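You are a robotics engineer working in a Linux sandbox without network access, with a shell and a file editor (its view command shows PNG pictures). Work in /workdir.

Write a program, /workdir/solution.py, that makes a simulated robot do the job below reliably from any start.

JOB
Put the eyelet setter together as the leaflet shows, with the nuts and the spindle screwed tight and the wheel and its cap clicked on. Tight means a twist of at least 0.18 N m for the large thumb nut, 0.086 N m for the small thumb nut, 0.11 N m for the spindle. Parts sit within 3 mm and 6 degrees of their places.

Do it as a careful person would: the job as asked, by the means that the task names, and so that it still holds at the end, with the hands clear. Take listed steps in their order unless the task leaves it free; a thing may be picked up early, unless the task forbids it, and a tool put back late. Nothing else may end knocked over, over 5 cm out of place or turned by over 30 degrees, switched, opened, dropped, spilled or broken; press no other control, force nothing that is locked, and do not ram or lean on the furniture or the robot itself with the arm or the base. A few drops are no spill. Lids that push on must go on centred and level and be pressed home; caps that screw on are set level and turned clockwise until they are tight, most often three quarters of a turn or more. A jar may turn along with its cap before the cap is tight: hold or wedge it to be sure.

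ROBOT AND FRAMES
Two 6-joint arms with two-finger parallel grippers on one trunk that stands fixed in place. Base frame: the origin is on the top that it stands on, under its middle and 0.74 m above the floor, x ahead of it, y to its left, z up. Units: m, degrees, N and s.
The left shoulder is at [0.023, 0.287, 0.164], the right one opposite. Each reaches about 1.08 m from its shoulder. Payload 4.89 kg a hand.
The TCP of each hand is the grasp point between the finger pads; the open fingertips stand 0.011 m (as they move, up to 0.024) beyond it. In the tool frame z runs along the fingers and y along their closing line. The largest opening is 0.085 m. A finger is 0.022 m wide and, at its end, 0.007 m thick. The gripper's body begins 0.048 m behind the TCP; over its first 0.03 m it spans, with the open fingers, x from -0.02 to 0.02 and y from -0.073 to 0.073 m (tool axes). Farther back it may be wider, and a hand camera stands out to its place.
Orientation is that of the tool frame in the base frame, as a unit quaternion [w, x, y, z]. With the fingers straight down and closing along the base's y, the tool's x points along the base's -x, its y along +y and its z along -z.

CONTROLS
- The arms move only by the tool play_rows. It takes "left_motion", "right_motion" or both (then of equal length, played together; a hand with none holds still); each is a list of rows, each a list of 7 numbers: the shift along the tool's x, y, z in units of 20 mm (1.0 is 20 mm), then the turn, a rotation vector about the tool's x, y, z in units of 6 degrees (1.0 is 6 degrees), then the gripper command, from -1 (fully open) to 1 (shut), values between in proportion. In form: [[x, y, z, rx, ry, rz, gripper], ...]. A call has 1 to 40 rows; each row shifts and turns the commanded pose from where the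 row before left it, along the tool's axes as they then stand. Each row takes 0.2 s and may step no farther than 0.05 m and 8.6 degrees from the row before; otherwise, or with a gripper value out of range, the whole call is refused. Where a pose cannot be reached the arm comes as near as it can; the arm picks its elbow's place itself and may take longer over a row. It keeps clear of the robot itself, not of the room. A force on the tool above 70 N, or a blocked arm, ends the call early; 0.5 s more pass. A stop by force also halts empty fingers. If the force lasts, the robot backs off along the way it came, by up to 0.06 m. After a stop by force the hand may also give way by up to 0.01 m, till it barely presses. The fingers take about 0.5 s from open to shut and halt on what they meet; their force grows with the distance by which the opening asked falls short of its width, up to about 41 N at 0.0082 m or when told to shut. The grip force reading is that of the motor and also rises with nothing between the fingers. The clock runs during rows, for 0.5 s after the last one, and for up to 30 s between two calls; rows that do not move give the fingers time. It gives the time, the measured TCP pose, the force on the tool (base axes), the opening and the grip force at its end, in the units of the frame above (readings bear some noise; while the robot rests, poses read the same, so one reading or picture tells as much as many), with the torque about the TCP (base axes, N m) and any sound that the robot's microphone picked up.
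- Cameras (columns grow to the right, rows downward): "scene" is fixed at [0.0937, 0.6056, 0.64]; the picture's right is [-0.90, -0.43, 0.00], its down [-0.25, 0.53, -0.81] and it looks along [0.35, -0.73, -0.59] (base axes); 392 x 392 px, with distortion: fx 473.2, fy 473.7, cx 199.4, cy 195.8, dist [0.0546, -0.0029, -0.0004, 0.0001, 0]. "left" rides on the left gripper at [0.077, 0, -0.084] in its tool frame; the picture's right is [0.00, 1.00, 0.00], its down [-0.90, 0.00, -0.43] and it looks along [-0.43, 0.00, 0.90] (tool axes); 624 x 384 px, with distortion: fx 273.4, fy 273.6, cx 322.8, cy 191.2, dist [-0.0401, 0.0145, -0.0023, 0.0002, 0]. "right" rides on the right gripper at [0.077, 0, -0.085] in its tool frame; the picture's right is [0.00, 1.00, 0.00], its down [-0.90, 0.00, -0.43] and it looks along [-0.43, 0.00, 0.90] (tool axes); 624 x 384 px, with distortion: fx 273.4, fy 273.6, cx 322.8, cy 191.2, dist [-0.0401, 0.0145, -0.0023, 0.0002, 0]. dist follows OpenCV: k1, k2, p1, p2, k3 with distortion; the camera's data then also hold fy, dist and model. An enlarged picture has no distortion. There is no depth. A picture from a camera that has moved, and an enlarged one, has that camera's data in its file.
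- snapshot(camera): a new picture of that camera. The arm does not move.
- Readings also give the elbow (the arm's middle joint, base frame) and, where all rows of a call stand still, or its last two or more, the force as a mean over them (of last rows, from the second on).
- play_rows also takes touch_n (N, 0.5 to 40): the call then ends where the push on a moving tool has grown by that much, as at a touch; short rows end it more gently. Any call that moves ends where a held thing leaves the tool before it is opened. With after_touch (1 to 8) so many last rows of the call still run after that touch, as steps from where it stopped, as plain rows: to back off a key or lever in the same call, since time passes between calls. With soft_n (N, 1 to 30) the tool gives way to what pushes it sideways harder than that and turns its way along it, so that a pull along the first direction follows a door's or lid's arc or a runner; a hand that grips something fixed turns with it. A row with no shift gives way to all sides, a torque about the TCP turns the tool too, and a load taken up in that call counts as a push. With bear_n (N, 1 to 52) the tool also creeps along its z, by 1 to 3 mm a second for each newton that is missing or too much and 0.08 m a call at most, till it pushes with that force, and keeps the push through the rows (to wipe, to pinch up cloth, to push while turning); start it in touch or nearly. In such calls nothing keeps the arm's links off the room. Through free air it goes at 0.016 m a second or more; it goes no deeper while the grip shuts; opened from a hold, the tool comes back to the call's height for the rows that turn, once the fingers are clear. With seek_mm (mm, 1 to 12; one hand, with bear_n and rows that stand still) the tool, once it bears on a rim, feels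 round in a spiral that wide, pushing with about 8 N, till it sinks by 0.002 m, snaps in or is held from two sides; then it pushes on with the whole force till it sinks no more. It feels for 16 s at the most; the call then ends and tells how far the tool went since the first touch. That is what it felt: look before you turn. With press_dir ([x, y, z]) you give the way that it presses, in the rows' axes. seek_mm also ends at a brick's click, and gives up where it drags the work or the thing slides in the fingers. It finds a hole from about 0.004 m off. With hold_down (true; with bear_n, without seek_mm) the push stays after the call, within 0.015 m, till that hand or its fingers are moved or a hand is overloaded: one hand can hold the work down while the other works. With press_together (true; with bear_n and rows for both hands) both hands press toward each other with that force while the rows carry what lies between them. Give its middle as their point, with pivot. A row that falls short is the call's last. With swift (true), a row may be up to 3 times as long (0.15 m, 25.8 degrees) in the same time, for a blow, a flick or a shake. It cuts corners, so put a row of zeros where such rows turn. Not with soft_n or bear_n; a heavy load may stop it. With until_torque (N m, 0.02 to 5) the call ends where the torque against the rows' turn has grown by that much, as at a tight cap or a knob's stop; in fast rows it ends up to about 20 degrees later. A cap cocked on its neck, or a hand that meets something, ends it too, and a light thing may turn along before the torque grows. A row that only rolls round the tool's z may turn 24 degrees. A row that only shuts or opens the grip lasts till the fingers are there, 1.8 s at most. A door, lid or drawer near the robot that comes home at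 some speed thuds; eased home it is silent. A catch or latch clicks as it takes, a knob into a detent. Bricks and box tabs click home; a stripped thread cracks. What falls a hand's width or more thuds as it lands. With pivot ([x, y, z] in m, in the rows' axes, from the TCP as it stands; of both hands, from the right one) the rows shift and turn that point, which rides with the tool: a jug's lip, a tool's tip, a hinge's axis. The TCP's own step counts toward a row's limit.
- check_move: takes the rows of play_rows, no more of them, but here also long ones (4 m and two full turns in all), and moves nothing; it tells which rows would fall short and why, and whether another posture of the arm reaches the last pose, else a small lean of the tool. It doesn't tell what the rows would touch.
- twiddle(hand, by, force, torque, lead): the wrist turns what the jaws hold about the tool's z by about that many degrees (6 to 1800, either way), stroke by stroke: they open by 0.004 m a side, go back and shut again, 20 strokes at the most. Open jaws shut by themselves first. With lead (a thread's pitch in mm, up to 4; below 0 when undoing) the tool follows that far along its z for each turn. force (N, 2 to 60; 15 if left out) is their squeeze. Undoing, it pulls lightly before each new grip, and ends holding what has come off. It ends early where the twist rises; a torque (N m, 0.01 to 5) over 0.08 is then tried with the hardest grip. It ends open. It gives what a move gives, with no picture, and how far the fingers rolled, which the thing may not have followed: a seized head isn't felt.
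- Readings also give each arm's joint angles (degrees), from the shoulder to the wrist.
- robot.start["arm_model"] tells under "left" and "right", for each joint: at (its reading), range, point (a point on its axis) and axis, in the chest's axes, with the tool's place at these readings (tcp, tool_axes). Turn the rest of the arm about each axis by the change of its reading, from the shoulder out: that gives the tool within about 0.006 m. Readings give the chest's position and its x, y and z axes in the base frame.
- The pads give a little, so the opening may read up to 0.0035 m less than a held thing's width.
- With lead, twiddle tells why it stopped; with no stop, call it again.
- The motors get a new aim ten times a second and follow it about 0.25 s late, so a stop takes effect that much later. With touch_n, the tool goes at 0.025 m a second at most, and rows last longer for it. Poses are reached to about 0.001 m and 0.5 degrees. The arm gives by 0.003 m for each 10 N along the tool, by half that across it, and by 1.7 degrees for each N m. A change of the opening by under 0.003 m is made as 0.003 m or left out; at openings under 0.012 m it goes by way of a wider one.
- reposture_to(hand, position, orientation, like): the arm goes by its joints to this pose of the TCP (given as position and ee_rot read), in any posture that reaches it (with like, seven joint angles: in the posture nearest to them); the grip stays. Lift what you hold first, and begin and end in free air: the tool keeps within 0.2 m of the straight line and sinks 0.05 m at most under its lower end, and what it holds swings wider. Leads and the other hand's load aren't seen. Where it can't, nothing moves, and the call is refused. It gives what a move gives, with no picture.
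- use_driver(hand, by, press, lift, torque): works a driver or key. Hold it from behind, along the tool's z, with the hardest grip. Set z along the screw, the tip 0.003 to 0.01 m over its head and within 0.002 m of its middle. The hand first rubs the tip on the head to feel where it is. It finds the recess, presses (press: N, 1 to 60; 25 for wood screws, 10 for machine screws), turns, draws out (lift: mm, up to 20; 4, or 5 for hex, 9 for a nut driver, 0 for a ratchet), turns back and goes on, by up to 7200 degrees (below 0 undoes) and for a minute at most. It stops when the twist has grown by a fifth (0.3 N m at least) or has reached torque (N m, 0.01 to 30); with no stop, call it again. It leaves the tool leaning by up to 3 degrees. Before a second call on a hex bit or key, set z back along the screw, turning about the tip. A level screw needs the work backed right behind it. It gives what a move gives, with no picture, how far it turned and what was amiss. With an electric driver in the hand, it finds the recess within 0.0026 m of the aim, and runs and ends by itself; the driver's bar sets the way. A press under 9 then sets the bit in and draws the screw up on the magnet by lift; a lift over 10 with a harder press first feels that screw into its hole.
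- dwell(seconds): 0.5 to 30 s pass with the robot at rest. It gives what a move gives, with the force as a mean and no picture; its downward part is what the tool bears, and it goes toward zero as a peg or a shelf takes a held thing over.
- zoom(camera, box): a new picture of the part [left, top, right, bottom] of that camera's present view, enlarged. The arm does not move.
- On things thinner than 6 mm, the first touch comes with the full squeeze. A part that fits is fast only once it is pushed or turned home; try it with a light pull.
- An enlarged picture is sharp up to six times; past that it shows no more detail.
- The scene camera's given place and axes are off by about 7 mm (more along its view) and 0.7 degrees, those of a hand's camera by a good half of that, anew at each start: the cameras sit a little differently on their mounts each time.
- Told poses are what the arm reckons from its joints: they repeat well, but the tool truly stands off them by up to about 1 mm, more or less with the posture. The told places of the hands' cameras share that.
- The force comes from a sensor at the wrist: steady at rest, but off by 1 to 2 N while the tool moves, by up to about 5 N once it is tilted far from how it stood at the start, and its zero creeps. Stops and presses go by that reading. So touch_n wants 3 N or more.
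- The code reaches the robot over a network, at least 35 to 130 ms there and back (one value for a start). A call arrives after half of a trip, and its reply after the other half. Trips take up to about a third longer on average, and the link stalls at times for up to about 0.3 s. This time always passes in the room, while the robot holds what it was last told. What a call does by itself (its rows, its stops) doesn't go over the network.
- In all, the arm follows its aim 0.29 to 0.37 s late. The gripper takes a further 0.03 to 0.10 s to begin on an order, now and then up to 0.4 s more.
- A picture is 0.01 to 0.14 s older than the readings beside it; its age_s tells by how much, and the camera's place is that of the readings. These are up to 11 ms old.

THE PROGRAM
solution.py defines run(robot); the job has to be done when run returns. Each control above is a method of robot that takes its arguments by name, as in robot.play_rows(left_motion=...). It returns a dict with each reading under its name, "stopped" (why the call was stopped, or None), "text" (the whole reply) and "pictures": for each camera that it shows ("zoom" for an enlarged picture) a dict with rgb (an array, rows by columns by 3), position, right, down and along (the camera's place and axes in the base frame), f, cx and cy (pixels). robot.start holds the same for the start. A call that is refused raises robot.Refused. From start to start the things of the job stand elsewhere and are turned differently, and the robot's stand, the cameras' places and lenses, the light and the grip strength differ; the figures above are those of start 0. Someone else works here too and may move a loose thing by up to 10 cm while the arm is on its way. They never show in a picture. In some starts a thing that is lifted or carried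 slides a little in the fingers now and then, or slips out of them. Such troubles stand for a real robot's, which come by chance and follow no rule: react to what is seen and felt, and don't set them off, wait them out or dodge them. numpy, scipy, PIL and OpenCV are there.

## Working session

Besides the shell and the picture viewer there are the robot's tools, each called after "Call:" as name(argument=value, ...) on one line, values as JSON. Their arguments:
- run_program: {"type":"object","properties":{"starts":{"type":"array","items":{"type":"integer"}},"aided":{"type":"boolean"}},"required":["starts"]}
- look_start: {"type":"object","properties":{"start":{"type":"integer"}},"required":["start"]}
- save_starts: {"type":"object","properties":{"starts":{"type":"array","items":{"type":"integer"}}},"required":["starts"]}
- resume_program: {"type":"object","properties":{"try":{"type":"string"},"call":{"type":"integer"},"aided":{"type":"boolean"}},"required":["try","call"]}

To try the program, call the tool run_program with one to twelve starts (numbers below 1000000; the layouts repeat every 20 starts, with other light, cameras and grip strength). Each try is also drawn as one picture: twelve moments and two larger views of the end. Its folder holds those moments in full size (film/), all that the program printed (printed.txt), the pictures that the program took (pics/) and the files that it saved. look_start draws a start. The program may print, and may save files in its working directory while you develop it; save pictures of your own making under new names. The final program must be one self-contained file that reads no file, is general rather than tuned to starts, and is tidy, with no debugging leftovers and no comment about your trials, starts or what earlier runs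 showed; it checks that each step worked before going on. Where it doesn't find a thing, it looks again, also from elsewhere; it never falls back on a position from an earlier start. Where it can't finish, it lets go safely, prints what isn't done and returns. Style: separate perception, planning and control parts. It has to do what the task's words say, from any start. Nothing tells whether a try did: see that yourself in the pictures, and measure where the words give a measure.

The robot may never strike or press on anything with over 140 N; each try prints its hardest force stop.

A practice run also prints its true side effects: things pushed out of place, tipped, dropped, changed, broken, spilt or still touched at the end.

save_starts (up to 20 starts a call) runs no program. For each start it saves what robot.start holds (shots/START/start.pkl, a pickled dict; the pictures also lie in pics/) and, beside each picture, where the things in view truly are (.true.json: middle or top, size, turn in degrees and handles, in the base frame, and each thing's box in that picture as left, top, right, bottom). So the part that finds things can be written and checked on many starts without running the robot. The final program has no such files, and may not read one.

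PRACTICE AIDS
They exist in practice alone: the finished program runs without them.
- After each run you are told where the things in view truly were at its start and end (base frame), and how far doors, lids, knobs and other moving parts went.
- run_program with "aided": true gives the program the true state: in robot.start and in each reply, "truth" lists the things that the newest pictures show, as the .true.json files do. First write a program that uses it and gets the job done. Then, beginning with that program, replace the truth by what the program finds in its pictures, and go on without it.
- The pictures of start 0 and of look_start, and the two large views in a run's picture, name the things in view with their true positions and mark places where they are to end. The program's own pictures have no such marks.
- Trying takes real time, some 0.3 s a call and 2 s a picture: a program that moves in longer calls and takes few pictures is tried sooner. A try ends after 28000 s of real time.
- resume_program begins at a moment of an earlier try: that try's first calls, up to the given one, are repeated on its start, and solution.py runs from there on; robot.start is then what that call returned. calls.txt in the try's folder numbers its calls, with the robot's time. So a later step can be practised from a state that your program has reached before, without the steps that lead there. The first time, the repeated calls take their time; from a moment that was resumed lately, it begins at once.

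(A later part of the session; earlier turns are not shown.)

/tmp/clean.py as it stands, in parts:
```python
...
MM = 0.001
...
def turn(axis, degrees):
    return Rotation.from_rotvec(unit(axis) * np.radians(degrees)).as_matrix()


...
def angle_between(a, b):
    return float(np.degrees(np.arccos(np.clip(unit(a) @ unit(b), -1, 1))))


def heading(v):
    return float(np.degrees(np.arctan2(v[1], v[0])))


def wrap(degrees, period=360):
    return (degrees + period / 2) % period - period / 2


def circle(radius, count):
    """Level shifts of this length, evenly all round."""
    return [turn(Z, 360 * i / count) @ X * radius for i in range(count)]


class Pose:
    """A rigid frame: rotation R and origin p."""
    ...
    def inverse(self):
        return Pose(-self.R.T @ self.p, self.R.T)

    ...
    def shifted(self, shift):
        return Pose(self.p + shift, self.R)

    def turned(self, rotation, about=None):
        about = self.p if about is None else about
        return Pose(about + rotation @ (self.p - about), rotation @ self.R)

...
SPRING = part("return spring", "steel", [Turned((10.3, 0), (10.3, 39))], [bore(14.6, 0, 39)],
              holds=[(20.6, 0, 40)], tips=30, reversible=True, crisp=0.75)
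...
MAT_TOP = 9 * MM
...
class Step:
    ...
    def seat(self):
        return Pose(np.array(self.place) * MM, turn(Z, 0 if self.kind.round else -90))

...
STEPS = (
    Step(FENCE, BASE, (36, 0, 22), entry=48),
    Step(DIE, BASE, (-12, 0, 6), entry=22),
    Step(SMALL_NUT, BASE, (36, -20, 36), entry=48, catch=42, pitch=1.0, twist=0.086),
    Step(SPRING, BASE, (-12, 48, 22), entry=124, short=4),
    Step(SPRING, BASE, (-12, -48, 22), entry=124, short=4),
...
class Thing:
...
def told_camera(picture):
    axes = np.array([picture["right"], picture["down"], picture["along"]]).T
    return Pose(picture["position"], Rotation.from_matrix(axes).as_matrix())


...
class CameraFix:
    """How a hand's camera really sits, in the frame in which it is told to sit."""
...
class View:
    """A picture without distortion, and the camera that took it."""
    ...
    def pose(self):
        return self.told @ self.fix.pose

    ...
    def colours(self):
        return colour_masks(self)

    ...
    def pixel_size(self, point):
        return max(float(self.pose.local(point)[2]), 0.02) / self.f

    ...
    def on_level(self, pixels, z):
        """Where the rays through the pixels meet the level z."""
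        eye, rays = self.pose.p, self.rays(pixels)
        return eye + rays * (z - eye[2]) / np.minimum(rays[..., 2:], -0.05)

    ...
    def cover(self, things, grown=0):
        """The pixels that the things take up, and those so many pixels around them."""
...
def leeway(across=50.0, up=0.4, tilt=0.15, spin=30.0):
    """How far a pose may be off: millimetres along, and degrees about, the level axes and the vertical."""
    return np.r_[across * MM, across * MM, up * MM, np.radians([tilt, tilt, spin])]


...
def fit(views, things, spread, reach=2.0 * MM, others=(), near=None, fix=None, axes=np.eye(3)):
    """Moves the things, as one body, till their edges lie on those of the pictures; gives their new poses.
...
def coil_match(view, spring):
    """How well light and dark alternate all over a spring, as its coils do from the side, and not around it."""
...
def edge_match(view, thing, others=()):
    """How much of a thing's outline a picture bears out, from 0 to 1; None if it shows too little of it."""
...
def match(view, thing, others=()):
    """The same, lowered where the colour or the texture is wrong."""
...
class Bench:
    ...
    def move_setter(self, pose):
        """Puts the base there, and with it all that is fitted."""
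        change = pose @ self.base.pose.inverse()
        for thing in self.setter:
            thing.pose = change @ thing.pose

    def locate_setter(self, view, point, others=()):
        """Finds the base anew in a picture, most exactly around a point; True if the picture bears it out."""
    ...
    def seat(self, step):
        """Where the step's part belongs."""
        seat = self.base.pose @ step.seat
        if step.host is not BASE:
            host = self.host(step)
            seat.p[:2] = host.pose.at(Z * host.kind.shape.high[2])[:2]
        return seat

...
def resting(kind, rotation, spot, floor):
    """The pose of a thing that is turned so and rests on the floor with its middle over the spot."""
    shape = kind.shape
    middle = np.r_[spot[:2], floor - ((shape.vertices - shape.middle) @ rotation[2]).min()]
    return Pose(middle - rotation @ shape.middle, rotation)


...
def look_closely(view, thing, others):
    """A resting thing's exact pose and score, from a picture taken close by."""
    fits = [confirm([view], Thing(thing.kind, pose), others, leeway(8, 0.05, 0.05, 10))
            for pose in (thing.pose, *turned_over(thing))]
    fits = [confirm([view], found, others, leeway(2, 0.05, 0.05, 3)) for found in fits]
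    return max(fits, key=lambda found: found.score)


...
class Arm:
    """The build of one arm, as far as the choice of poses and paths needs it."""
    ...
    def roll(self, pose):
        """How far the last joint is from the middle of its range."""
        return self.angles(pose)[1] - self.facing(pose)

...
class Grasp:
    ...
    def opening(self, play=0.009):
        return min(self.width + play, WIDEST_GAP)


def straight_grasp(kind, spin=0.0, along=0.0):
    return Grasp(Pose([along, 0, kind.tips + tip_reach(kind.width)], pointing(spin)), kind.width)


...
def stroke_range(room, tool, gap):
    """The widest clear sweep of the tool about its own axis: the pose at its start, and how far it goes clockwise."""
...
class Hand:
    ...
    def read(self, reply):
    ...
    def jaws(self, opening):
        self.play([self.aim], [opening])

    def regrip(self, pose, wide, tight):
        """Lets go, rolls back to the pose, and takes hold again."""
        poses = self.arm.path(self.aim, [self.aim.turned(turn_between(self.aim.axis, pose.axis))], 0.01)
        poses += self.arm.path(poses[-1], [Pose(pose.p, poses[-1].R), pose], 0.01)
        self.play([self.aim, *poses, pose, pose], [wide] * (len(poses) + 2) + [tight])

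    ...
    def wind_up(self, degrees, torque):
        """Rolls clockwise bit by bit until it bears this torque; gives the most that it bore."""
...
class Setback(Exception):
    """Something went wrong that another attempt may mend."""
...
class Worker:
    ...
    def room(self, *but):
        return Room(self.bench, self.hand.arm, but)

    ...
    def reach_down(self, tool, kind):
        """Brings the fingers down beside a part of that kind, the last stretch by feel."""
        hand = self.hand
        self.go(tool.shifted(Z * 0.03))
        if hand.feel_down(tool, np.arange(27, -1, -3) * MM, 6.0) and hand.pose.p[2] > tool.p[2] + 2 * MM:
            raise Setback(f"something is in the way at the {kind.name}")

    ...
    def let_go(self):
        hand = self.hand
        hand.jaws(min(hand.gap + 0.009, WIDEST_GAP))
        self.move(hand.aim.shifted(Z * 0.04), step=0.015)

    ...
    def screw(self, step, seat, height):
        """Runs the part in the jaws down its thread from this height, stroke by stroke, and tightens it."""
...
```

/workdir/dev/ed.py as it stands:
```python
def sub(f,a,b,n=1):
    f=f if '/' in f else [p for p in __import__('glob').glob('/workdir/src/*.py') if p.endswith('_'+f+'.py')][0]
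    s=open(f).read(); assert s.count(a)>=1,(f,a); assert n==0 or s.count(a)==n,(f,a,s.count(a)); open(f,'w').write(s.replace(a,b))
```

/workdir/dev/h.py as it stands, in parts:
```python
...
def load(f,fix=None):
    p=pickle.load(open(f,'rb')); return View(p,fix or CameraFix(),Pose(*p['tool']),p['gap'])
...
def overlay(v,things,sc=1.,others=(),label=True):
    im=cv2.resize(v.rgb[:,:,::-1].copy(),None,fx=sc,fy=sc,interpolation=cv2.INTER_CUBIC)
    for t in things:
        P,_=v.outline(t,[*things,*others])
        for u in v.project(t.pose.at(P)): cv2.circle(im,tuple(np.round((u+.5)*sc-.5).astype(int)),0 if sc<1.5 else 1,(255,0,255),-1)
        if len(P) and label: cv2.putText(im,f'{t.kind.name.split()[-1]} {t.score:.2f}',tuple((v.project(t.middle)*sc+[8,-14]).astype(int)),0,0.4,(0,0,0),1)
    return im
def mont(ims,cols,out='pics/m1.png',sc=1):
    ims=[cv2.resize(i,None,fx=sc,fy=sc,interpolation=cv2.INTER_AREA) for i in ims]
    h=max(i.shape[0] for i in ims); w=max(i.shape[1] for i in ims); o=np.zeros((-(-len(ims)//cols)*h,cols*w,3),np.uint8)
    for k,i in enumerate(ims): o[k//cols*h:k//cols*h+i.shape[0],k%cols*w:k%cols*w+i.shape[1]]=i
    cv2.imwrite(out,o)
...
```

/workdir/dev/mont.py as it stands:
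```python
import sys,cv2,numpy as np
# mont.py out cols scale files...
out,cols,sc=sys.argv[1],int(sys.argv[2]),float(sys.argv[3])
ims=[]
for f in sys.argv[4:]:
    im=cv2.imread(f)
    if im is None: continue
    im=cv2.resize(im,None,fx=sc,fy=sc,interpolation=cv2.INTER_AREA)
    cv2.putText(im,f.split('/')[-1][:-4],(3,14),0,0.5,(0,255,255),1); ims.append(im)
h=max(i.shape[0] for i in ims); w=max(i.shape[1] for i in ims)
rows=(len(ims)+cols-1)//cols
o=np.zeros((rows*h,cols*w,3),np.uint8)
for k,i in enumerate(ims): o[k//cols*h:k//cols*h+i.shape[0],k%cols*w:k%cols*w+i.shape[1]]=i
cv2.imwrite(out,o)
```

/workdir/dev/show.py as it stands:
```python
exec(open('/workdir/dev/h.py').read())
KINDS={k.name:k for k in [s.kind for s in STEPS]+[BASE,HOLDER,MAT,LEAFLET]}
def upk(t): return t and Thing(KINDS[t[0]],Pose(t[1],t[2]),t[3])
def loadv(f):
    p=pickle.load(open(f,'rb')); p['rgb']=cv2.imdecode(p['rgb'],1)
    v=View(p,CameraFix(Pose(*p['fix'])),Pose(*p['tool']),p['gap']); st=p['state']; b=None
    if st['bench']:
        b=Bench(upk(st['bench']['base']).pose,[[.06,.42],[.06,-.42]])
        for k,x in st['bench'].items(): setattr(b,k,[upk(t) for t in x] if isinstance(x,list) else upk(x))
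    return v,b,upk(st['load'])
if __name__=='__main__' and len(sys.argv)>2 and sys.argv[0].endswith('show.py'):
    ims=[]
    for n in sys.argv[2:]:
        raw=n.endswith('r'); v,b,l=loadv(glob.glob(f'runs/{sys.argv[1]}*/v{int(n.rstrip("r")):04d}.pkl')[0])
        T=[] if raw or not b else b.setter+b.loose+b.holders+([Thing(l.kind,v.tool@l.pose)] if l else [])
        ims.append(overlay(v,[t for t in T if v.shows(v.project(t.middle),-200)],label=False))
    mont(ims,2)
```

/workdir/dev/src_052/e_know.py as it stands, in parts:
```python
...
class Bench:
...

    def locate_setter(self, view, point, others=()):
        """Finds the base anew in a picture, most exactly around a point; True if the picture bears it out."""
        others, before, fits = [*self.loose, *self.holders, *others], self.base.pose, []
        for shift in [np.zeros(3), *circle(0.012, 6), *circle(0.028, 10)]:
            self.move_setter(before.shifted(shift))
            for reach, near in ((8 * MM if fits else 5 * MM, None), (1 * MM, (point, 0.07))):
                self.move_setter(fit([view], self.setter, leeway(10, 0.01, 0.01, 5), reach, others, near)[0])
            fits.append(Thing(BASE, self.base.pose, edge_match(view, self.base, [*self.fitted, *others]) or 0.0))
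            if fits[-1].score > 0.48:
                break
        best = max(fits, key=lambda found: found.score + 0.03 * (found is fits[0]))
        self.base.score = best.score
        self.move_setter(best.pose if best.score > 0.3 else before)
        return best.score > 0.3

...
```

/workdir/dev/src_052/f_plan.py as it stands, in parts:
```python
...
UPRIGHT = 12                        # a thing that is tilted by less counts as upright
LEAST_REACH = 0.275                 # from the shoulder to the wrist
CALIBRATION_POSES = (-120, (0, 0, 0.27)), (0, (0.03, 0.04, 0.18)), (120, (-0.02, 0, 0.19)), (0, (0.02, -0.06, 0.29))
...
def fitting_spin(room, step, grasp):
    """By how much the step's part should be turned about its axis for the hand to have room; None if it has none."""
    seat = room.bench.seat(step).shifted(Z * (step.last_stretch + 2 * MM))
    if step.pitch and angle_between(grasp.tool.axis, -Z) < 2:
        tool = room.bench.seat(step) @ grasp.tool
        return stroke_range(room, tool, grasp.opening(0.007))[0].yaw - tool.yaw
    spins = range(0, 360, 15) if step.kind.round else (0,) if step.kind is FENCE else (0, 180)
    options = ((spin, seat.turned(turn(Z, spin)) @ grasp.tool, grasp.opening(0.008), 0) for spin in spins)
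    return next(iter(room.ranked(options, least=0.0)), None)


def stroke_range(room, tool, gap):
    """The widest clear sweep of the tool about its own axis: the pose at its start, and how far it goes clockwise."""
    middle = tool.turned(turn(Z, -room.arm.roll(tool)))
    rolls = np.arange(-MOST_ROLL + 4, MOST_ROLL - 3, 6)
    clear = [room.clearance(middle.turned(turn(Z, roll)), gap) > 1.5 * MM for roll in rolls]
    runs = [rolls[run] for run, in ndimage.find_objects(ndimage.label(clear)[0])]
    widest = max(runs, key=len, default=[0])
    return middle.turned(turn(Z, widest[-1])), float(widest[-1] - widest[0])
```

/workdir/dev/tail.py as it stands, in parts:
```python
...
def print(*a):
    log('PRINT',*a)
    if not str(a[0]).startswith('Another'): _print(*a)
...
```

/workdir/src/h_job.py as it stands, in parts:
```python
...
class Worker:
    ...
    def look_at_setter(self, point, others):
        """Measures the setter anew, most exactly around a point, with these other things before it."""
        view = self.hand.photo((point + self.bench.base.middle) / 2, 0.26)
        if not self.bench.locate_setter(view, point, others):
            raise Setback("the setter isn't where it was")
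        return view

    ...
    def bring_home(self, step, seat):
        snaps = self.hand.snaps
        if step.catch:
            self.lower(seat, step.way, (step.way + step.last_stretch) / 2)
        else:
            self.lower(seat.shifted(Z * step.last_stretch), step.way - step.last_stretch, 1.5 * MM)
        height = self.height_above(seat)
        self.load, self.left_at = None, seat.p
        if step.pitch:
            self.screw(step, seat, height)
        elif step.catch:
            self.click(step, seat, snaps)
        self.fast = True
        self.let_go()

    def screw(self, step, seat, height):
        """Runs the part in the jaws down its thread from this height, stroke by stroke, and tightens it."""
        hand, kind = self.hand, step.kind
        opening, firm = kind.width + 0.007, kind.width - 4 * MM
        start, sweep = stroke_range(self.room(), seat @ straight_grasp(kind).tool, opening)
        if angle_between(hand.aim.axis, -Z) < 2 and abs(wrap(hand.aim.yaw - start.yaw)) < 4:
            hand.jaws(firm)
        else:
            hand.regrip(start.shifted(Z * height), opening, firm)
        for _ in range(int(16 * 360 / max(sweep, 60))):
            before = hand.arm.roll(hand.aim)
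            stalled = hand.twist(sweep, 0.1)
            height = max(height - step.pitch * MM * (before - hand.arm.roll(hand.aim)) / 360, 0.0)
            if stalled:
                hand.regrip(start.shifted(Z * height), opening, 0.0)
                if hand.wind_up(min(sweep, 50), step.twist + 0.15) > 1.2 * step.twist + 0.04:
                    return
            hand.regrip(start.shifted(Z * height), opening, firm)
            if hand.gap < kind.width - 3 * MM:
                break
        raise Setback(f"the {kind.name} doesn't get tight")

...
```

```bash
cd /workdir && export OMP_NUM_THREADS=1 && grep -h "wound" runs/04[0-8]_start*/log.txt | awk '{print $6}' | sort -n | uniq -c | tr '\n' ';'; echo; cat > /tmp/e.py <<'E'
exec(open('/workdir/dev/ed.py').read())
sub('plan','''        tool = room.bench.seat(step) @ grasp.tool
        return stroke_range(room, tool, grasp.opening(0.007))[0].yaw - tool.yaw
''','''        return stroke_range(room, step)[0].yaw - (room.bench.seat(step) @ grasp.tool).yaw
''')
sub('plan','''def stroke_range(room, tool, gap):
    """The widest clear sweep of the tool about its own axis: the pose at its start, and how far it goes clockwise."""
    middle''','''def stroke_range(room, step):
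    """The widest clear sweep of the tool about a seated part: the pose at its start, and how far it goes clockwise."""
    tool, gap = room.bench.seat(step) @ straight_grasp(step.kind).tool, step.kind.width + STROKE_PLAY
    middle''')
sub('plan','''LEAST_REACH = 0.275 ''','''STROKE_PLAY = 0.007                 # by so much the jaws open to roll back between two strokes
LEAST_REACH = 0.275 ''')
sub('job','''            self.screw(step, seat, height)''','''            self.screw(step, height)''')
sub('job','''    def screw(self, step, seat, height):''','''    def screw(self, step, height):''')
sub('job','''        opening, firm = kind.width + 0.007, kind.width - 4 * MM
        start, sweep = stroke_range(self.room(), seat @ straight_grasp(kind).tool, opening)
        if angle_between(hand.aim.axis, -Z) < 2 and abs(wrap(hand.aim.yaw - start.yaw)) < 4:
            hand.jaws(firm)
        else:
            hand.regrip(start.shifted(Z * height), opening, firm)
''','''        opening, firm = kind.width + STROKE_PLAY, kind.width - 4 * MM
        start, sweep = stroke_range(self.room(), step)
        back = hand.arm.roll(start) - hand.arm.roll(hand.aim)
        if not -8 < back < sweep + 8:           # the hand can't roll there in place
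            self.let_go()
            hand.jaws(opening)
            self.reach_down(start.shifted(Z * height), kind)
        elif abs(back) > 4 or angle_between(hand.aim.axis, -Z) > 2:
            hand.regrip(start.shifted(Z * height), opening, firm)
        hand.jaws(firm)
''')
sub('job','''                if hand.wind_up(min(sweep, 50), step.twist + 0.15) > 1.2 * step.twist + 0.04:
                    return
''','''                borne = hand.wind_up(min(sweep, 50), step.twist + 0.15)
                if borne > 1.2 * step.twist + 0.04:
                    return
                if borne < 0.06:
                    raise Setback(f"something other than the {kind.name} stopped the hand")
''')
sub('know','''    def locate_setter(self, view, point, others=()):
        """Finds the base anew in a picture, most exactly around a point; True if the picture bears it out."""
        others, before, fits = [*self.loose, *self.holders, *others], self.base.pose, []
        for shift in [np.zeros(3), *circle(0.012, 6), *circle(0.028, 10)]:
            self.move_setter(before.shifted(shift))
''','''    def locate_setter(self, view, point, others, yaws):
        """Finds the base anew, turned by about one of the yaws, most exactly around a point; False if it can't."""
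        others, before, fits = [*self.loose, *self.holders, *others], self.base.pose, []
        for shift, yaw in product([np.zeros(3), *circle(0.012, 6), *circle(0.028, 10)], yaws):
            self.move_setter(before.turned(turn(Z, yaw)).shifted(shift))
''')
sub('job','''        if not self.bench.locate_setter(view, point, others):''','''        if not any(self.bench.locate_setter(view, point, others, yaws) for yaws in ((0,), (12, -12, 24, -24))):''')
E
python3 /tmp/e.py; cat > /tmp/t2.py <<'E'
import sys; sys.argv=['x']
exec(open('/workdir/dev/show.py').read())
ims=[]
for n in (595,601,607,613,655):
    v,b,l=loadv(f'runs/053_start105/v{n:04d}.pkl')
    step=STEPS[2]; seated=Thing(step.kind,b.seat(step))
    for yaws in ((0,),(12,-12,24,-24)):
        t=time.time(); r=b.locate_setter(v,seated.middle,[seated],yaws)
        print(n,yaws,r,round(b.base.score,2),np.round(b.base.pose.p*1000,1),round(b.base.pose.yaw,1),round(time.time()-t,1))
    ims.append(overlay(v,b.setter,label=False))
mont(ims[:4],2)
E
python3 /tmp/t2.py
```

```text
      6 2.0;      4 4.0;      3 6.0;     12 8.0;     11 10.0;      7 12.0;     13 14.0;     18 16.0;     14 18.0;     10 20.0;      8 22.0;      9 24.0;      5 26.0;      4 28.0;      6 30.0;      5 32.0;      1 34.0;      1 36.0;
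595 (0,) False 0.21 [380.    9.9   9. ] 0.2 1.1
595 (12, -12, 24, -24) True 0.72 [373.5  -6.8   9. ] 22.6 1.4
601 (0,) False 0.22 [380.    9.9   9. ] 0.2 1.0
601 (12, -12, 24, -24) True 0.74 [373.8  -6.7   9. ] 22.6 1.5
607 (0,) False 0.19 [380.    9.9   9. ] 0.2 1.1
607 (12, -12, 24, -24) True 0.75 [373.4  -7.    9. ] 22.6 1.5
613 (0,) False 0.18 [380.    9.9   9. ] 0.2 1.1
613 (12, -12, 24, -24) True 0.75 [373.7  -7.    9. ] 22.6 1.4
655 (0,) False 0.21 [380.    9.9   9. ] 0.2 1.0
655 (12, -12, 24, -24) True 0.75 [373.7  -6.7   9. ] 22.6 1.5
```

```bash
cd /workdir && export OMP_NUM_THREADS=1; cat src/d_see.py src/e_find.py; cat runs/052_start105/printed.txt
```

```text
# ======================================================================================
# Perception: pictures, and fitting shapes to their edges
# ======================================================================================

def told_camera(picture):
    axes = np.array([picture["right"], picture["down"], picture["along"]]).T
    return Pose(picture["position"], Rotation.from_matrix(axes).as_matrix())


@dataclass
class CameraFix:
    """How a hand's camera really sits, in the frame in which it is told to sit."""
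    pose: Pose = field(default_factory=Pose)


class View:
    """A picture without distortion, and the camera that took it."""

    def __init__(self, picture, fix, tool, gap):
        self.picture, self.fix, self.tool, self.gap = picture, fix, tool, gap
        self.rgb = np.ascontiguousarray(picture["rgb"])
        self.f, self.centre = picture["f"], np.array([picture["cx"], picture["cy"]])
        self.size = np.array(self.rgb.shape[1::-1])
        self.told = told_camera(picture)
        self.smooth = cv2.GaussianBlur(self.rgb.astype(np.float32), (0, 0), 0.8)
        self.fingers = Thing(Kind("fingers", Shape(finger_boxes(gap))), tool)

    @property
    def pose(self):
        return self.told @ self.fix.pose

    @cached_property
    def colours(self):
        return colour_masks(self)

    def shrunk(self, scale):
        rgb = cv2.resize(self.rgb, None, fx=scale, fy=scale, interpolation=cv2.INTER_AREA)
        cx, cy = (self.centre + 0.5) * scale - 0.5
        picture = {**self.picture, "rgb": rgb, "f": self.f * scale, "cx": cx, "cy": cy}
        return View(picture, self.fix, self.tool, self.gap)

    def project(self, points):
        seen = self.pose.local(points)
        return seen[..., :2] / np.maximum(seen[..., 2:], 1e-3) * self.f + self.centre

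    def shows(self, pixels, border=3):
        return ((pixels > border) & (pixels < self.size - 1 - border)).all(axis=-1)

    def pixel_size(self, point):
        return max(float(self.pose.local(point)[2]), 0.02) / self.f

    def rays(self, pixels):
        flat = (np.asarray(pixels, float) - self.centre) / self.f
        return np.concatenate([flat, np.ones_like(flat[..., :1])], axis=-1) @ self.pose.R.T

    def on_level(self, pixels, z):
        """Where the rays through the pixels meet the level z."""
        eye, rays = self.pose.p, self.rays(pixels)
        return eye + rays * (z - eye[2]) / np.minimum(rays[..., 2:], -0.05)

    def on_surface(self, pixels, thing):
        """Where the rays through the pixels first meet a thing, and which of them do."""
        pose, shape = self.pose, thing.kind.shape
        depths = norm(thing.middle - pose.p) + np.arange(-shape.radius, shape.radius, 0.4 * MM)
        points = pose.p + unit(self.rays(pixels))[:, None] * depths[:, None]
        inside = shape.contains(thing.pose.local(points), 0.4 * MM)
        return points[np.arange(len(points)), inside.argmax(axis=1)], inside.any(axis=1)

    def sample(self, image, pixels):
        pixels = pixels.astype(np.float32)
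        return cv2.remap(image, pixels[..., 0], pixels[..., 1], cv2.INTER_LINEAR, borderMode=cv2.BORDER_REPLICATE)

    def cover(self, things, grown=0):
        """The pixels that the things take up, and those so many pixels around them."""
        mask = np.zeros(self.rgb.shape[:2], np.uint8)
        for thing in things:
            for hull in thing.kind.shape.hulls:
                pixels = np.clip(self.project(thing.pose.at(hull)), -2e4, 2e4)
                cv2.fillConvexPoly(mask, cv2.convexHull(pixels.round().astype(np.int32)), 1)
        if grown:
            mask = cv2.dilate(mask, cv2.getStructuringElement(cv2.MORPH_ELLIPSE, (2 * grown + 1, 2 * grown + 1)))
        return mask.astype(bool)

    def outline(self, thing, others=()):
        """The points of a thing's edges that this picture shows, and their tangents, in the thing's frame."""
        eye = self.pose.p
        points, tangents = thing.kind.shape.edges(thing.pose.local(eye))
        rays = unit(points - thing.pose.local(eye))
        keep = self.shows(self.project(thing.pose.at(points))) & (np.abs((rays * tangents).sum(axis=1)) < 0.98)
        points, tangents = points[keep], tangents[keep]
        keep = ~thing.kind.shape.hides(points, thing.pose.local(eye))
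        toward = unit(eye - thing.middle)
        for other in (self.fingers, *others):
            apart = norm(np.cross(other.middle - thing.middle, toward))
            if other is not thing and apart < other.kind.shape.radius + thing.kind.shape.radius:
                margin = 1.0 * MM if other is self.fingers else -0.12 * MM
                keep[keep] = ~other.hides(thing.pose.at(points[keep]), eye, margin)
        return points[keep], tangents[keep]

    def normals(self, points, tangents):
        pixels = self.project(points)
        along = unit(self.project(points + tangents * 0.1 * MM) - pixels)
        return pixels, np.c_[-along[:, 1], along[:, 0]]

    def nearest_edges(self, pixels, normals, reach):
        """Along each normal: how many pixels away the likeliest edge lies, and how clear it is (0 to 1)."""
        steps = np.arange(-reach - 2, reach + 3)
        along = np.c_[normals[:, 1], -normals[:, 0]]
        strips = [self.sample(self.smooth, (pixels + side * along)[:, None] + normals[:, None] * steps[:, None])
                  for side in (-1.5, 0, 1.5)]
        profile = sum(strips) / 3
        across = np.linalg.norm(profile[:, 2:] - profile[:, :-2], axis=2) / 2
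        askew = np.linalg.norm(strips[2] - strips[0], axis=2)[:, 2:-2] / 3
        slope, steps = across[:, 1:-1], steps[2:-2]
        peak = (slope >= across[:, :-2]) & (slope > across[:, 2:])
        clear = peak * slope ** 2 / (slope ** 2 + (2 * askew) ** 2 + 9)
        best = (clear * slope / (slope + 5) * np.exp(-(steps / reach) ** 2)).argmax(axis=1)
        rows = np.arange(len(best))
        a, b, c = (across[rows, best + k] for k in range(3))
        return steps[best] + np.clip((a - c) / np.minimum(2 * (a - 2 * b + c), -1e-6), -0.5, 0.5), clear[rows, best]


def leeway(across=50.0, up=0.4, tilt=0.15, spin=30.0):
    """How far a pose may be off: millimetres along, and degrees about, the level axes and the vertical."""
    return np.r_[across * MM, across * MM, up * MM, np.radians([tilt, tilt, spin])]


def twist_between(a, b):
    return np.r_[b.p - a.p, Rotation.from_matrix(b.R @ a.R.T).as_rotvec()]


def edge_equations(view, pose, points, tangents, reach):
    """How the edge points move with a twist of the pose and of the camera, where they should go, and their weight."""
    points = pose.at(points)
    pixels, normals = view.normals(points, tangents @ pose.R.T)
    size = view.pixel_size(points.mean(axis=0))
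    offsets, clear = view.nearest_edges(pixels, normals, int(np.clip(np.ceil(reach / size), 2, 40)))
    seen = view.pose.local(points)
    in_camera = np.c_[normals, -(normals * seen[:, :2]).sum(axis=1) / seen[:, 2]] * view.f / seen[:, 2:]
    in_world = in_camera @ view.pose.R.T
    turned = view.fix.pose.R.T
    jacobian = np.c_[in_world, np.cross(points - pose.p, in_world), -in_camera @ turned,
                     -np.cross(seen, in_camera) @ turned]
    noise = max(0.6, 0.15 * MM / size)
    weights = clear * min(1.0, 60 / len(points))
    return jacobian / noise, offsets / noise, weights, np.full(len(points), reach / size / noise)


def fit(views, things, spread, reach=2.0 * MM, others=(), near=None, fix=None, axes=np.eye(3)):
    """Moves the things, as one body, till their edges lie on those of the pictures; gives their new poses.

    spread says how far they may be off along and about the axes, and near = (point, distance) favours the edges
    around a point. With fix, the camera's mount is put right as well.
    """
    first = Pose(things[0].middle)
    frame, relative = first, [first.inverse() @ thing.pose for thing in things]
    unknowns = 12 if fix else 6
    weighed = block_diag(axes, axes, np.eye(6)) / np.r_[spread, [6 * MM] * 3, np.radians([0.6] * 3)]
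    stiffness = (weighed @ weighed.T)[:unknowns, :unknowns]
    reaches = np.r_[np.geomspace(reach, 0.3 * MM, 4 + int(np.log2(1 + reach / MM))), 0.3 * MM]
    for step, reach in enumerate(reaches):
        if step % 3 == 0:
            moved = [Thing(thing.kind, frame @ pose) for thing, pose in zip(things, relative)]
            outlines = []
            for view in views:
                found = [(pose, *view.outline(thing, [*moved, *others])) for thing, pose in zip(moved, relative)]
                points = np.vstack([pose.at(p) for pose, p, _ in found])
                if len(points) >= 8:
                    outlines.append((view, points, np.vstack([t @ pose.R.T for pose, _, t in found])))
        if not outlines:
            break
        equations = [edge_equations(view, frame, points, tangents, reach) for view, points, tangents in outlines]
        jacobian, offsets, weights, scale = (np.concatenate(column) for column in zip(*equations))
        jacobian = jacobian[:, :unknowns]
        if near:
            apart = np.linalg.norm(frame.at(np.vstack([points for _, points, _ in outlines])) - near[0], axis=1)
            weights = weights * 4 / (1 + (apart / near[1]) ** 4)
        so_far = np.r_[twist_between(first, frame), twist_between(Pose(), fix.pose) if fix else []]
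        change = np.zeros(unknowns)
        for shrink in 0.7 ** np.arange(1, 7):
            robust = weights / (1 + ((offsets - jacobian @ change) / np.maximum(1.0, scale * shrink)) ** 2)
            change = np.linalg.solve(jacobian.T @ (jacobian * robust[:, None]) + stiffness,
                                     jacobian.T @ (robust * offsets) - stiffness @ so_far)
        frame = frame.nudged(change[:6])
        if fix:
            fix.pose = fix.pose.nudged(change[6:])
    return [frame @ pose for pose in relative]


# ======================================================================================
# Perception: finding things
# ======================================================================================

DIRECTIONS = 8


def colour_masks(view):
    """Where the picture could show each material, glare and reflections allowed for."""
    hue, sat, value = cv2.split(cv2.cvtColor(view.smooth / 255, cv2.COLOR_RGB2HSV))

    def tint(first, last, palest, deepest=1.0):
        return ((hue - first) % 360 < last - first) & (sat >= palest) & (sat <= deepest)

    white = (value > 0.9) & (sat < 0.14)
    glints = cv2.dilate(cv2.morphologyEx(value, cv2.MORPH_TOPHAT, np.ones((7, 7))), np.ones((3, 3))) > 0.12
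    return {"red": tint(-25, 13, 0.1), "orange": tint(10, 35, 0.38), "brass": tint(25, 75, 0.1) | white,
            "green": tint(100, 182, 0.15), "wood": tint(20, 65, 0.1, 0.7) | white,
            "black": ((value < 0.38) | ((sat < 0.24) & (value < 0.75))) & ~glints,
            "steel": (sat < 0.22) | tint(185, 260, 0) | tint(15, 65, 0, 0.55) | (value < 0.3),
            "mat": tint(190, 226, 0.12, 0.52) & (value > 0.3),
            "table": tint(22, 66, 0.03, 0.58) & (value > 0.4)}


def coil_match(view, spring):
    """How well light and dark alternate all over a spring, as its coils do from the side, and not around it."""
    value, step = view.smooth.max(axis=2), int(2.5 * MM / view.pixel_size(spring.middle)) + 1
    window = np.ones((2 * step + 1,) * 2)
    striped = cv2.erode(value, window) < 0.7 * cv2.dilate(value, window)
    within, around = view.cover([spring]), view.cover([spring], 3 * step) & ~view.cover([spring], step + 1)
    contrast = striped[within].mean() - 0.5 * striped[around].mean()
    return float(np.interp(contrast, [0.5, 0.9], [0, 1]))


def edge_maps(view):
    """For some directions, how clear an edge lies across each at or beside each pixel; and the edges' strength."""
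    dx, dy = (cv2.Sobel(view.smooth, cv2.CV_32F, *order, scale=1 / 8) for order in ((1, 0), (0, 1)))
    xx, yy, xy = (dx * dx).sum(axis=2), (dy * dy).sum(axis=2), (dx * dy).sum(axis=2)
    power = np.hypot(xx - yy, 2 * xy)
    angle = np.arctan2(2 * xy, xx - yy) / 2
    grid = np.stack(np.meshgrid(*map(np.arange, view.size)), axis=-1)
    step = np.stack([np.cos(angle), np.sin(angle)], axis=-1)
    ridge = (power >= view.sample(power, grid + step)) & (power >= view.sample(power, grid - step))
    clear = ridge * power / (power + 40)
    maps = [cv2.dilate(clear * np.cos(angle - k * np.pi / DIRECTIONS) ** 12, np.ones((3, 3)))
            for k in range(DIRECTIONS)]
    return np.array([cv2.GaussianBlur(m.astype(np.float32), (0, 0), 0.7) for m in maps]), np.sqrt(power)


def edge_match(view, thing, others=()):
    """How much of a thing's outline a picture bears out, from 0 to 1; None if it shows too little of it."""
    points, tangents = view.outline(thing, others)
    if len(points) < 25:
        return None
    pixels, normals = view.normals(thing.pose.at(points), tangents @ thing.pose.R.T)
    slack = max(0.9, 0.35 * MM / view.pixel_size(thing.middle))
    offsets, clear = view.nearest_edges(pixels, normals, int(np.ceil(1.5 * slack)))
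    return float((clear * np.exp(-0.5 * (offsets / slack) ** 2)).mean()) / thing.kind.crisp


def match(view, thing, others=()):
    """The same, lowered where the colour or the texture is wrong."""
    edges = edge_match(view, thing, others)
    if edges is None:
        return None
    eye = view.pose.p
    before = [other for other in others if norm(other.middle - eye) < norm(thing.middle - eye) and other.kind.colour]
    holes = [Thing(Kind("hole", Shape([hole])), thing.pose) for hole in thing.kind.shape.bores]
    face = view.cover([thing]) & ~view.cover([view.fingers, *holes, *before])
    if not face.any():
        return edges
    if thing.kind is SPRING and 45 < thing.pose.tilt < 135:
        edges = (0.4 + 0.5 * edges) * coil_match(view, thing)
    return edges * min(1.0, view.colours[thing.kind.colour][face].mean() / 0.65)


def attitudes(kind, stage):
    """The ways in which a thing may lie. Stage 0: as it is laid out; 1: fallen over; 2: leaning on something."""
    step = min(15.0, 0.25 / kind.shape.radius)
    half_turn = not kind.round and kind is not FENCE

    def around(rotation, step=step, whole=360):
        return [turn(Z, yaw) @ rotation for yaw in np.arange(0, whole, step)]

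    if not kind.round:
        tilts = [[np.eye(3)], [turn(X, 90)], [turn(X, a) for a in (30, 60, 120, 150)]][stage]
        return [R for tilt in tilts for R in around(tilt, whole=180 if half_turn else 360)]
    if kind is SPINDLE:
        return [around(turn(Y, 90)), [np.eye(3), turn(Y, 180)], around(turn(Y, 70)) + around(turn(Y, 110))][stage]
    if stage == 0:
        return [np.eye(3)]
    if stage == 1:
        return around(turn(Y, 90), whole=180) if kind.reversible else around(turn(Y, 90)) + [turn(Y, 180)]
    return [R for tilt in range(18, 80 if kind.reversible else 170, 18) for R in around(turn(Y, tilt), 24)]


class Search:
    """One picture, prepared for the search of things that lie on the bench."""

    PAD = 130

    def __init__(self, view, bench):
        self.bench = bench
        middle = view.on_level(view.size / 2, 0)
        self.view = view = view.shrunk(min(1.0, view.pixel_size(middle) / (0.9 * MM)))
        maps, strength = edge_maps(view)
        plain = view.colours["table"]
        for ground, colour in ((bench.mat, "mat"), (bench.plate, "green")):
            cover = view.cover([ground])
            rim = cv2.morphologyEx(cover.astype(np.uint8), cv2.MORPH_GRADIENT, np.ones((7, 7))).astype(bool)
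            plain = np.where(cover, view.colours[colour], plain) | rim
        odd = cv2.morphologyEx((~plain | (strength > 25)).astype(np.uint8), cv2.MORPH_CLOSE, np.ones((5, 5)))
        known = [view.fingers, *(Thing(TRIM, thing.pose) if thing is bench.base else thing for thing in bench.things)]
        places = view.on_level(np.stack(np.meshgrid(*map(np.arange, view.size)), axis=-1), 0)
        self.free = odd.astype(bool) & ~view.cover(known, 2) & ~view.cover([bench.leaflet], 8) & bench.holds(places)
        maps[:, view.cover(known)] = 0.25
        maps = np.pad(maps, ((0, 0), (self.PAD,) * 2, (self.PAD,) * 2), constant_values=0.25)
        self.maps = np.round(255 * maps).astype(np.uint8)

    def strike_out(self, thing):
        self.free &= ~self.view.cover([thing], 2)

    def windows(self, colour):
        """Boxes of pixels in which the middle of a thing of that colour could be."""
        mask = (self.free & self.view.colours[colour]).astype(np.uint8)
        mask = cv2.morphologyEx(mask, cv2.MORPH_CLOSE, np.ones((15, 15)))
        mask = cv2.morphologyEx(mask, cv2.MORPH_OPEN, np.ones((7, 7)))
        for rows, columns in ndimage.find_objects(ndimage.label(mask)[0]):
            us, vs = (np.linspace(s.start, s.stop, (s.stop - s.start) // 50 + 2).astype(int) for s in (columns, rows))
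            for u0, u1 in zip(us, us[1:]):
                for v0, v1 in zip(vs, vs[1:]):
                    if mask[v0:v1, u0:u1].sum() > 40:
                        yield u0, v0, u1, v1

    def guesses(self, kind, rotations):
        """For each window the best rough pose."""
        view, shape = self.view, kind.shape
        tinted = np.pad((self.free & view.colours[kind.colour]).astype(np.float32), self.PAD)
        for u0, v0, u1, v1 in self.windows(kind.colour):
            anchor = np.array([u0 + u1, v0 + v1]) // 2
            floor = self.bench.floor(view.on_level(anchor, self.bench.plate.top + 8 * MM))
            if floor <= MAT_TOP:
                floor = min(self.bench.floor(view.on_level(anchor, 15 * MM)), MAT_TOP)
            maps = sliding_window_view(self.maps, (v1 - v0, u1 - u0), axis=(1, 2))
            tints = sliding_window_view(tinted, (v1 - v0, u1 - u0))

            def corners(pixels):
                offsets = np.clip(np.round(pixels - anchor), -self.PAD, self.PAD).astype(int)
                return (offsets + self.PAD + [u0, v0]).T[::-1]

            best = None
            for rotation in rotations:
                height = floor - ((shape.vertices - shape.middle) @ rotation[2]).min()
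                pose = Pose(view.on_level(anchor, height) - rotation @ shape.middle, rotation)
                direction = np.round(unit(pose.local(view.pose.p) - shape.middle) * 6)
                points, tangents, face = rough_looks(shape, tuple(direction))
                pixels, normals = view.normals(pose.at(points), tangents @ rotation.T)
                bins = np.round(np.arctan2(normals[:, 1], normals[:, 0]) / np.pi * DIRECTIONS).astype(int) % DIRECTIONS
                total = maps[(bins, *corners(pixels))].mean(axis=0) / 255
                total *= np.minimum(1.0, tints[tuple(corners(view.project(pose.at(face))))].mean(axis=0) / 0.6)
                if best is None or total.max() > best.score:
                    v, u = np.unravel_index(total.argmax(), total.shape)
                    middle = view.on_level([u0 + u, v0 + v], height)
                    best = Thing(kind, Pose(middle - rotation @ shape.middle, rotation), float(total.max()))
            yield best


def some(items, count):
    """So many of the items at most, evenly spread, with the first and the last."""
    return [items[i] for i in np.linspace(0, len(items) - 1, min(len(items), count)).astype(int)]


@cache
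def rough_looks(shape, direction):
    """Some of the edge points that a shape shows from afar, their tangents, and some points within its outline."""
    eye = shape.middle + 0.4 * unit(direction)
    points, tangents = shape.edges(eye)
    shown = some(np.flatnonzero(~shape.hides(points, eye) & (np.abs(tangents @ unit(direction)) < 0.97)), 90)
    inner = shape.middle + 0.8 * (shape.skin - shape.middle)
    return points[shown], tangents[shown], inner[some(np.flatnonzero(shape.contains(inner, MM)), 30)]


def alike(a, b, distance):
    axis = 2 if a.kind.round else 0
    return norm(a.middle - b.middle) < distance and angle_between(a.pose.R[:, axis], b.pose.R[:, axis]) < 22


def confirm(views, guess, others, spread, reach=3 * MM):
    """Fits a guess to each picture that shows it; gives the fit that they bear out best, with their mean score."""
    fits = []
    for view in views:
        if view.shows(view.project(guess.middle), 8):
            thing = Thing(guess.kind, fit([view], [guess], spread, reach, others)[0])
            thing.score = match(view, thing, others)
            fits += [thing] * (thing.score is not None)
    if not fits:
        return Thing(guess.kind, guess.pose)
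    fits.sort(key=lambda thing: -thing.score)
    scores = [np.mean([min(other.score, 1.0 if alike(thing, other, 7 * MM) else 0.2) ** 0.5 for other in fits]) ** 2
              for thing in fits]
    return Thing(guess.kind, fits[np.argmax(scores)].pose, float(max(scores)))


STAGE_LEEWAY = leeway(5, 0.5, 0.3, 10), leeway(5, 1, 4, 10), leeway(5, 5, 15, 15)


def distinct(guesses, count):
    """The best guesses, without those that repeat a better one."""
    kept = []
    for guess in sorted(guesses, key=lambda guess: -guess.score):
        if not any(alike(guess, other, 4 * MM) for other in kept):
            kept.append(guess)
    return kept[:count]
Another attempt, since the return spring wasn't where the jaws closed.
Another attempt, since the return spring can't be taken.
The eyelet setter is put together.
```

```bash
cd /workdir && ls runs/052_start105/pics | grep png | awk -F_ '{printf "%s ", $1}' | head -c 2500; echo; python3 dev/mont.py pics/m1.png 3 0.7 runs/052_start105/pics/{294,298,302,346,350,839}_*.png; cat runs/052_start105/pics/294_*.json
```

```text
000 000 000 006 007 010 014 017 021 025 026 031 032 036 037 043 047 050 054 058 059 064 065 069 070 075 084 089 091 095 1002 1006 1008 1016 1022 1029 1033 1035 1044 1048 1055 1059 1061 1064 106 1081 1085 1093 1097 1099 1125 1131 1139 113 1143 1150 1158 1162 1164 1205 1211 1219 121 1223 1231 1239 1243 1244 1252 1259 1263 1265 1268 126 1270 128 1306 1313 1320 1324 1326 1329 1346 1352 1359 1363 1365 1379 138 142 150 155 157 161 229 236 243 248 250 260 264 271 277 281 286 290 294 298 302 307 311 312 316 317 321 322 328 329 333 334 339 340 346 350 354 359 363 364 368 369 373 374 380 381 385 386 390 391 396 400 404 408 412 413 417 418 422 423 430 431 435 436 440 441 445 449 453 458 462 463 467 468 472 473 479 480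 484 485 489 490 497 501 505 509 513 514 518 519 523 524 531 532 536 537 541 542 548 552 556 561 567 571 575 579 585 586 590 591 596 597 603 604 608 609 613 614 618 622 626 630 635 636 640 641 645 646 652 653 657 658 662 663 669 674 678 682 686 687 691 692 696 697 703 704 708 709 713 714 721 725 729 733 739 743 747 751 756 757 761 762 766 767 773 774 778 779 783 784 788 792 796 800 804 805 810 811 815 816 822 823 827 828 832 833 839 843 847 851 864 873 877 887 894 898 900 909 913 920 925 927 930 932 942 948 956 960 962 988 994 
{"position": [0.3807, -0.165, 0.2086], "right": [-1.0, -0.0038, 0.005], "down": [-0.0013, 0.9032, 0.4293], "along": [-0.0061, 0.4293, -0.9032], "f": 651.8, "cx": 311.5, "cy": 237.9, "age_s": 0.025}
```

View /workdir/pics/m1.png

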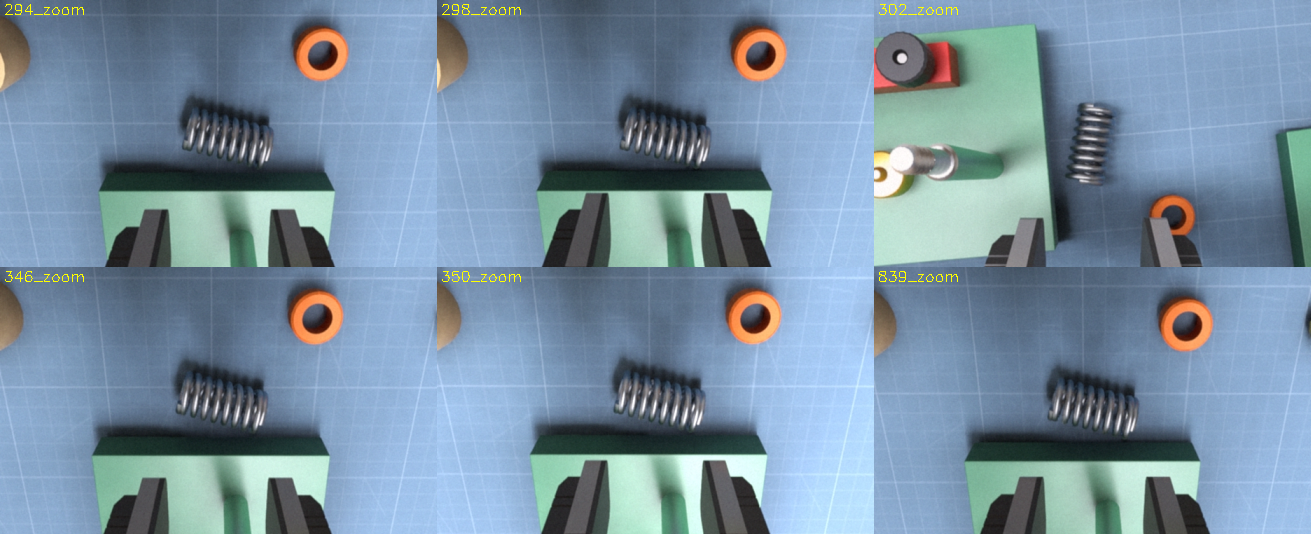

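```bash
cd /workdir && export OMP_NUM_THREADS=1 && cat > /tmp/t3.py <<'E'
import sys; sys.argv=['x']
exec(open('/workdir/dev/show.py').read())
d=pickle.load(open('runs/053_start105/ck114.pkl','rb'))
_,B,_=loadv('runs/053_start105/v0158.pkl')
start=d['start']; arm=Arm(start,'right'); mount=arm.tool_at_start.inverse()@told_camera(start['pictures']['right'])
fix=CameraFix(Pose(*d['hands'][1]['fix']))
def lv(n,gap=.04):
    f=glob.glob(f'runs/052_start105/pics/{n}_zoom.png')[0]; p=json.load(open(f.replace('.png','.json'))); p['rgb']=cv2.imread(f)[:,:,::-1].copy()
    return View(p,fix,told_camera(p)@mount.inverse(),gap)
if __name__=='__main__':
    v=lv(294); c=v.on_level(np.array([228,133])/.7,MAT_TOP+.0103); print(c)
    S=Thing(SPRING,resting(SPRING,turn(Z,-9)@turn(Y,90),c,MAT_TOP))
    ims=[]
    for n in (294,298,302,307,346,350,354,839):
        v=lv(n); others=B.setter
        t=Thing(SPRING,fit([v],[S],leeway(5,.05,.05,10),3*MM,others)[0])
        value, step = v.smooth.max(axis=2), int(2.5 * MM / v.pixel_size(t.middle)) + 1
        window = np.ones((2 * step + 1,) * 2)
        striped = cv2.erode(value, window) < 0.7 * cv2.dilate(value, window)
        within, around = v.cover([t]), v.cover([t], 3 * step) & ~v.cover([t], step + 1)
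        print(n,np.round(t.middle/MM,1),round(heading(t.pose.axis)),'edge',round(edge_match(v,t,others),2),'in',striped[within].mean().round(2),'around',striped[around].mean().round(2),'coil',round(coil_match(v,t),2),'col',v.colours['steel'][within].mean().round(2),'match',round(match(v,t,others),2), 'closely',round(look_closely(v,S,others).score,2))
        im=overlay(v,[t],label=False); im[striped]=im[striped]*.6+np.array([0,0,100]); ims.append(im)
    mont(ims[:6],3,sc=.7)
E
python3 /tmp/t3.py
```

```text
[ 0.37512868 -0.08991505  0.0193    ]
294 [374.8 -90.5  19.2] -11 edge 0.37 in 1.0 around 0.59 coil 0.51 col 1.0 match 0.3 closely 0.37
298 [374.6 -90.8  19.2] -17 edge 0.41 in 1.0 around 0.56 coil 0.55 col 1.0 match 0.33 closely 0.35
302 [375.5 -89.8  19.2] -13 edge 0.52 in 1.0 around 0.22 coil 0.98 col 1.0 match 0.65 closely 0.65
307 [374.9 -88.8  19.2] -13 edge 0.54 in 1.0 around 0.18 coil 1.0 col 1.0 match 0.67 closely 0.67
346 [375.3 -89.7  19.2] -8 edge 0.32 in 1.0 around 0.61 coil 0.49 col 1.0 match 0.27 closely 0.27
350 [374.5 -90.4  19.2] -12 edge 0.39 in 1.0 around 0.59 coil 0.51 col 1.0 match 0.3 closely 0.38
354 [375.2 -88.3  19.2] -16 edge 0.37 in 1.0 around 0.3 coil 0.87 col 1.0 match 0.51 closely 0.52
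839 [375.4 -89.4  19.2] -9 edge 0.33 in 1.0 around 0.63 coil 0.46 col 1.0 match 0.26 closely 0.26
```

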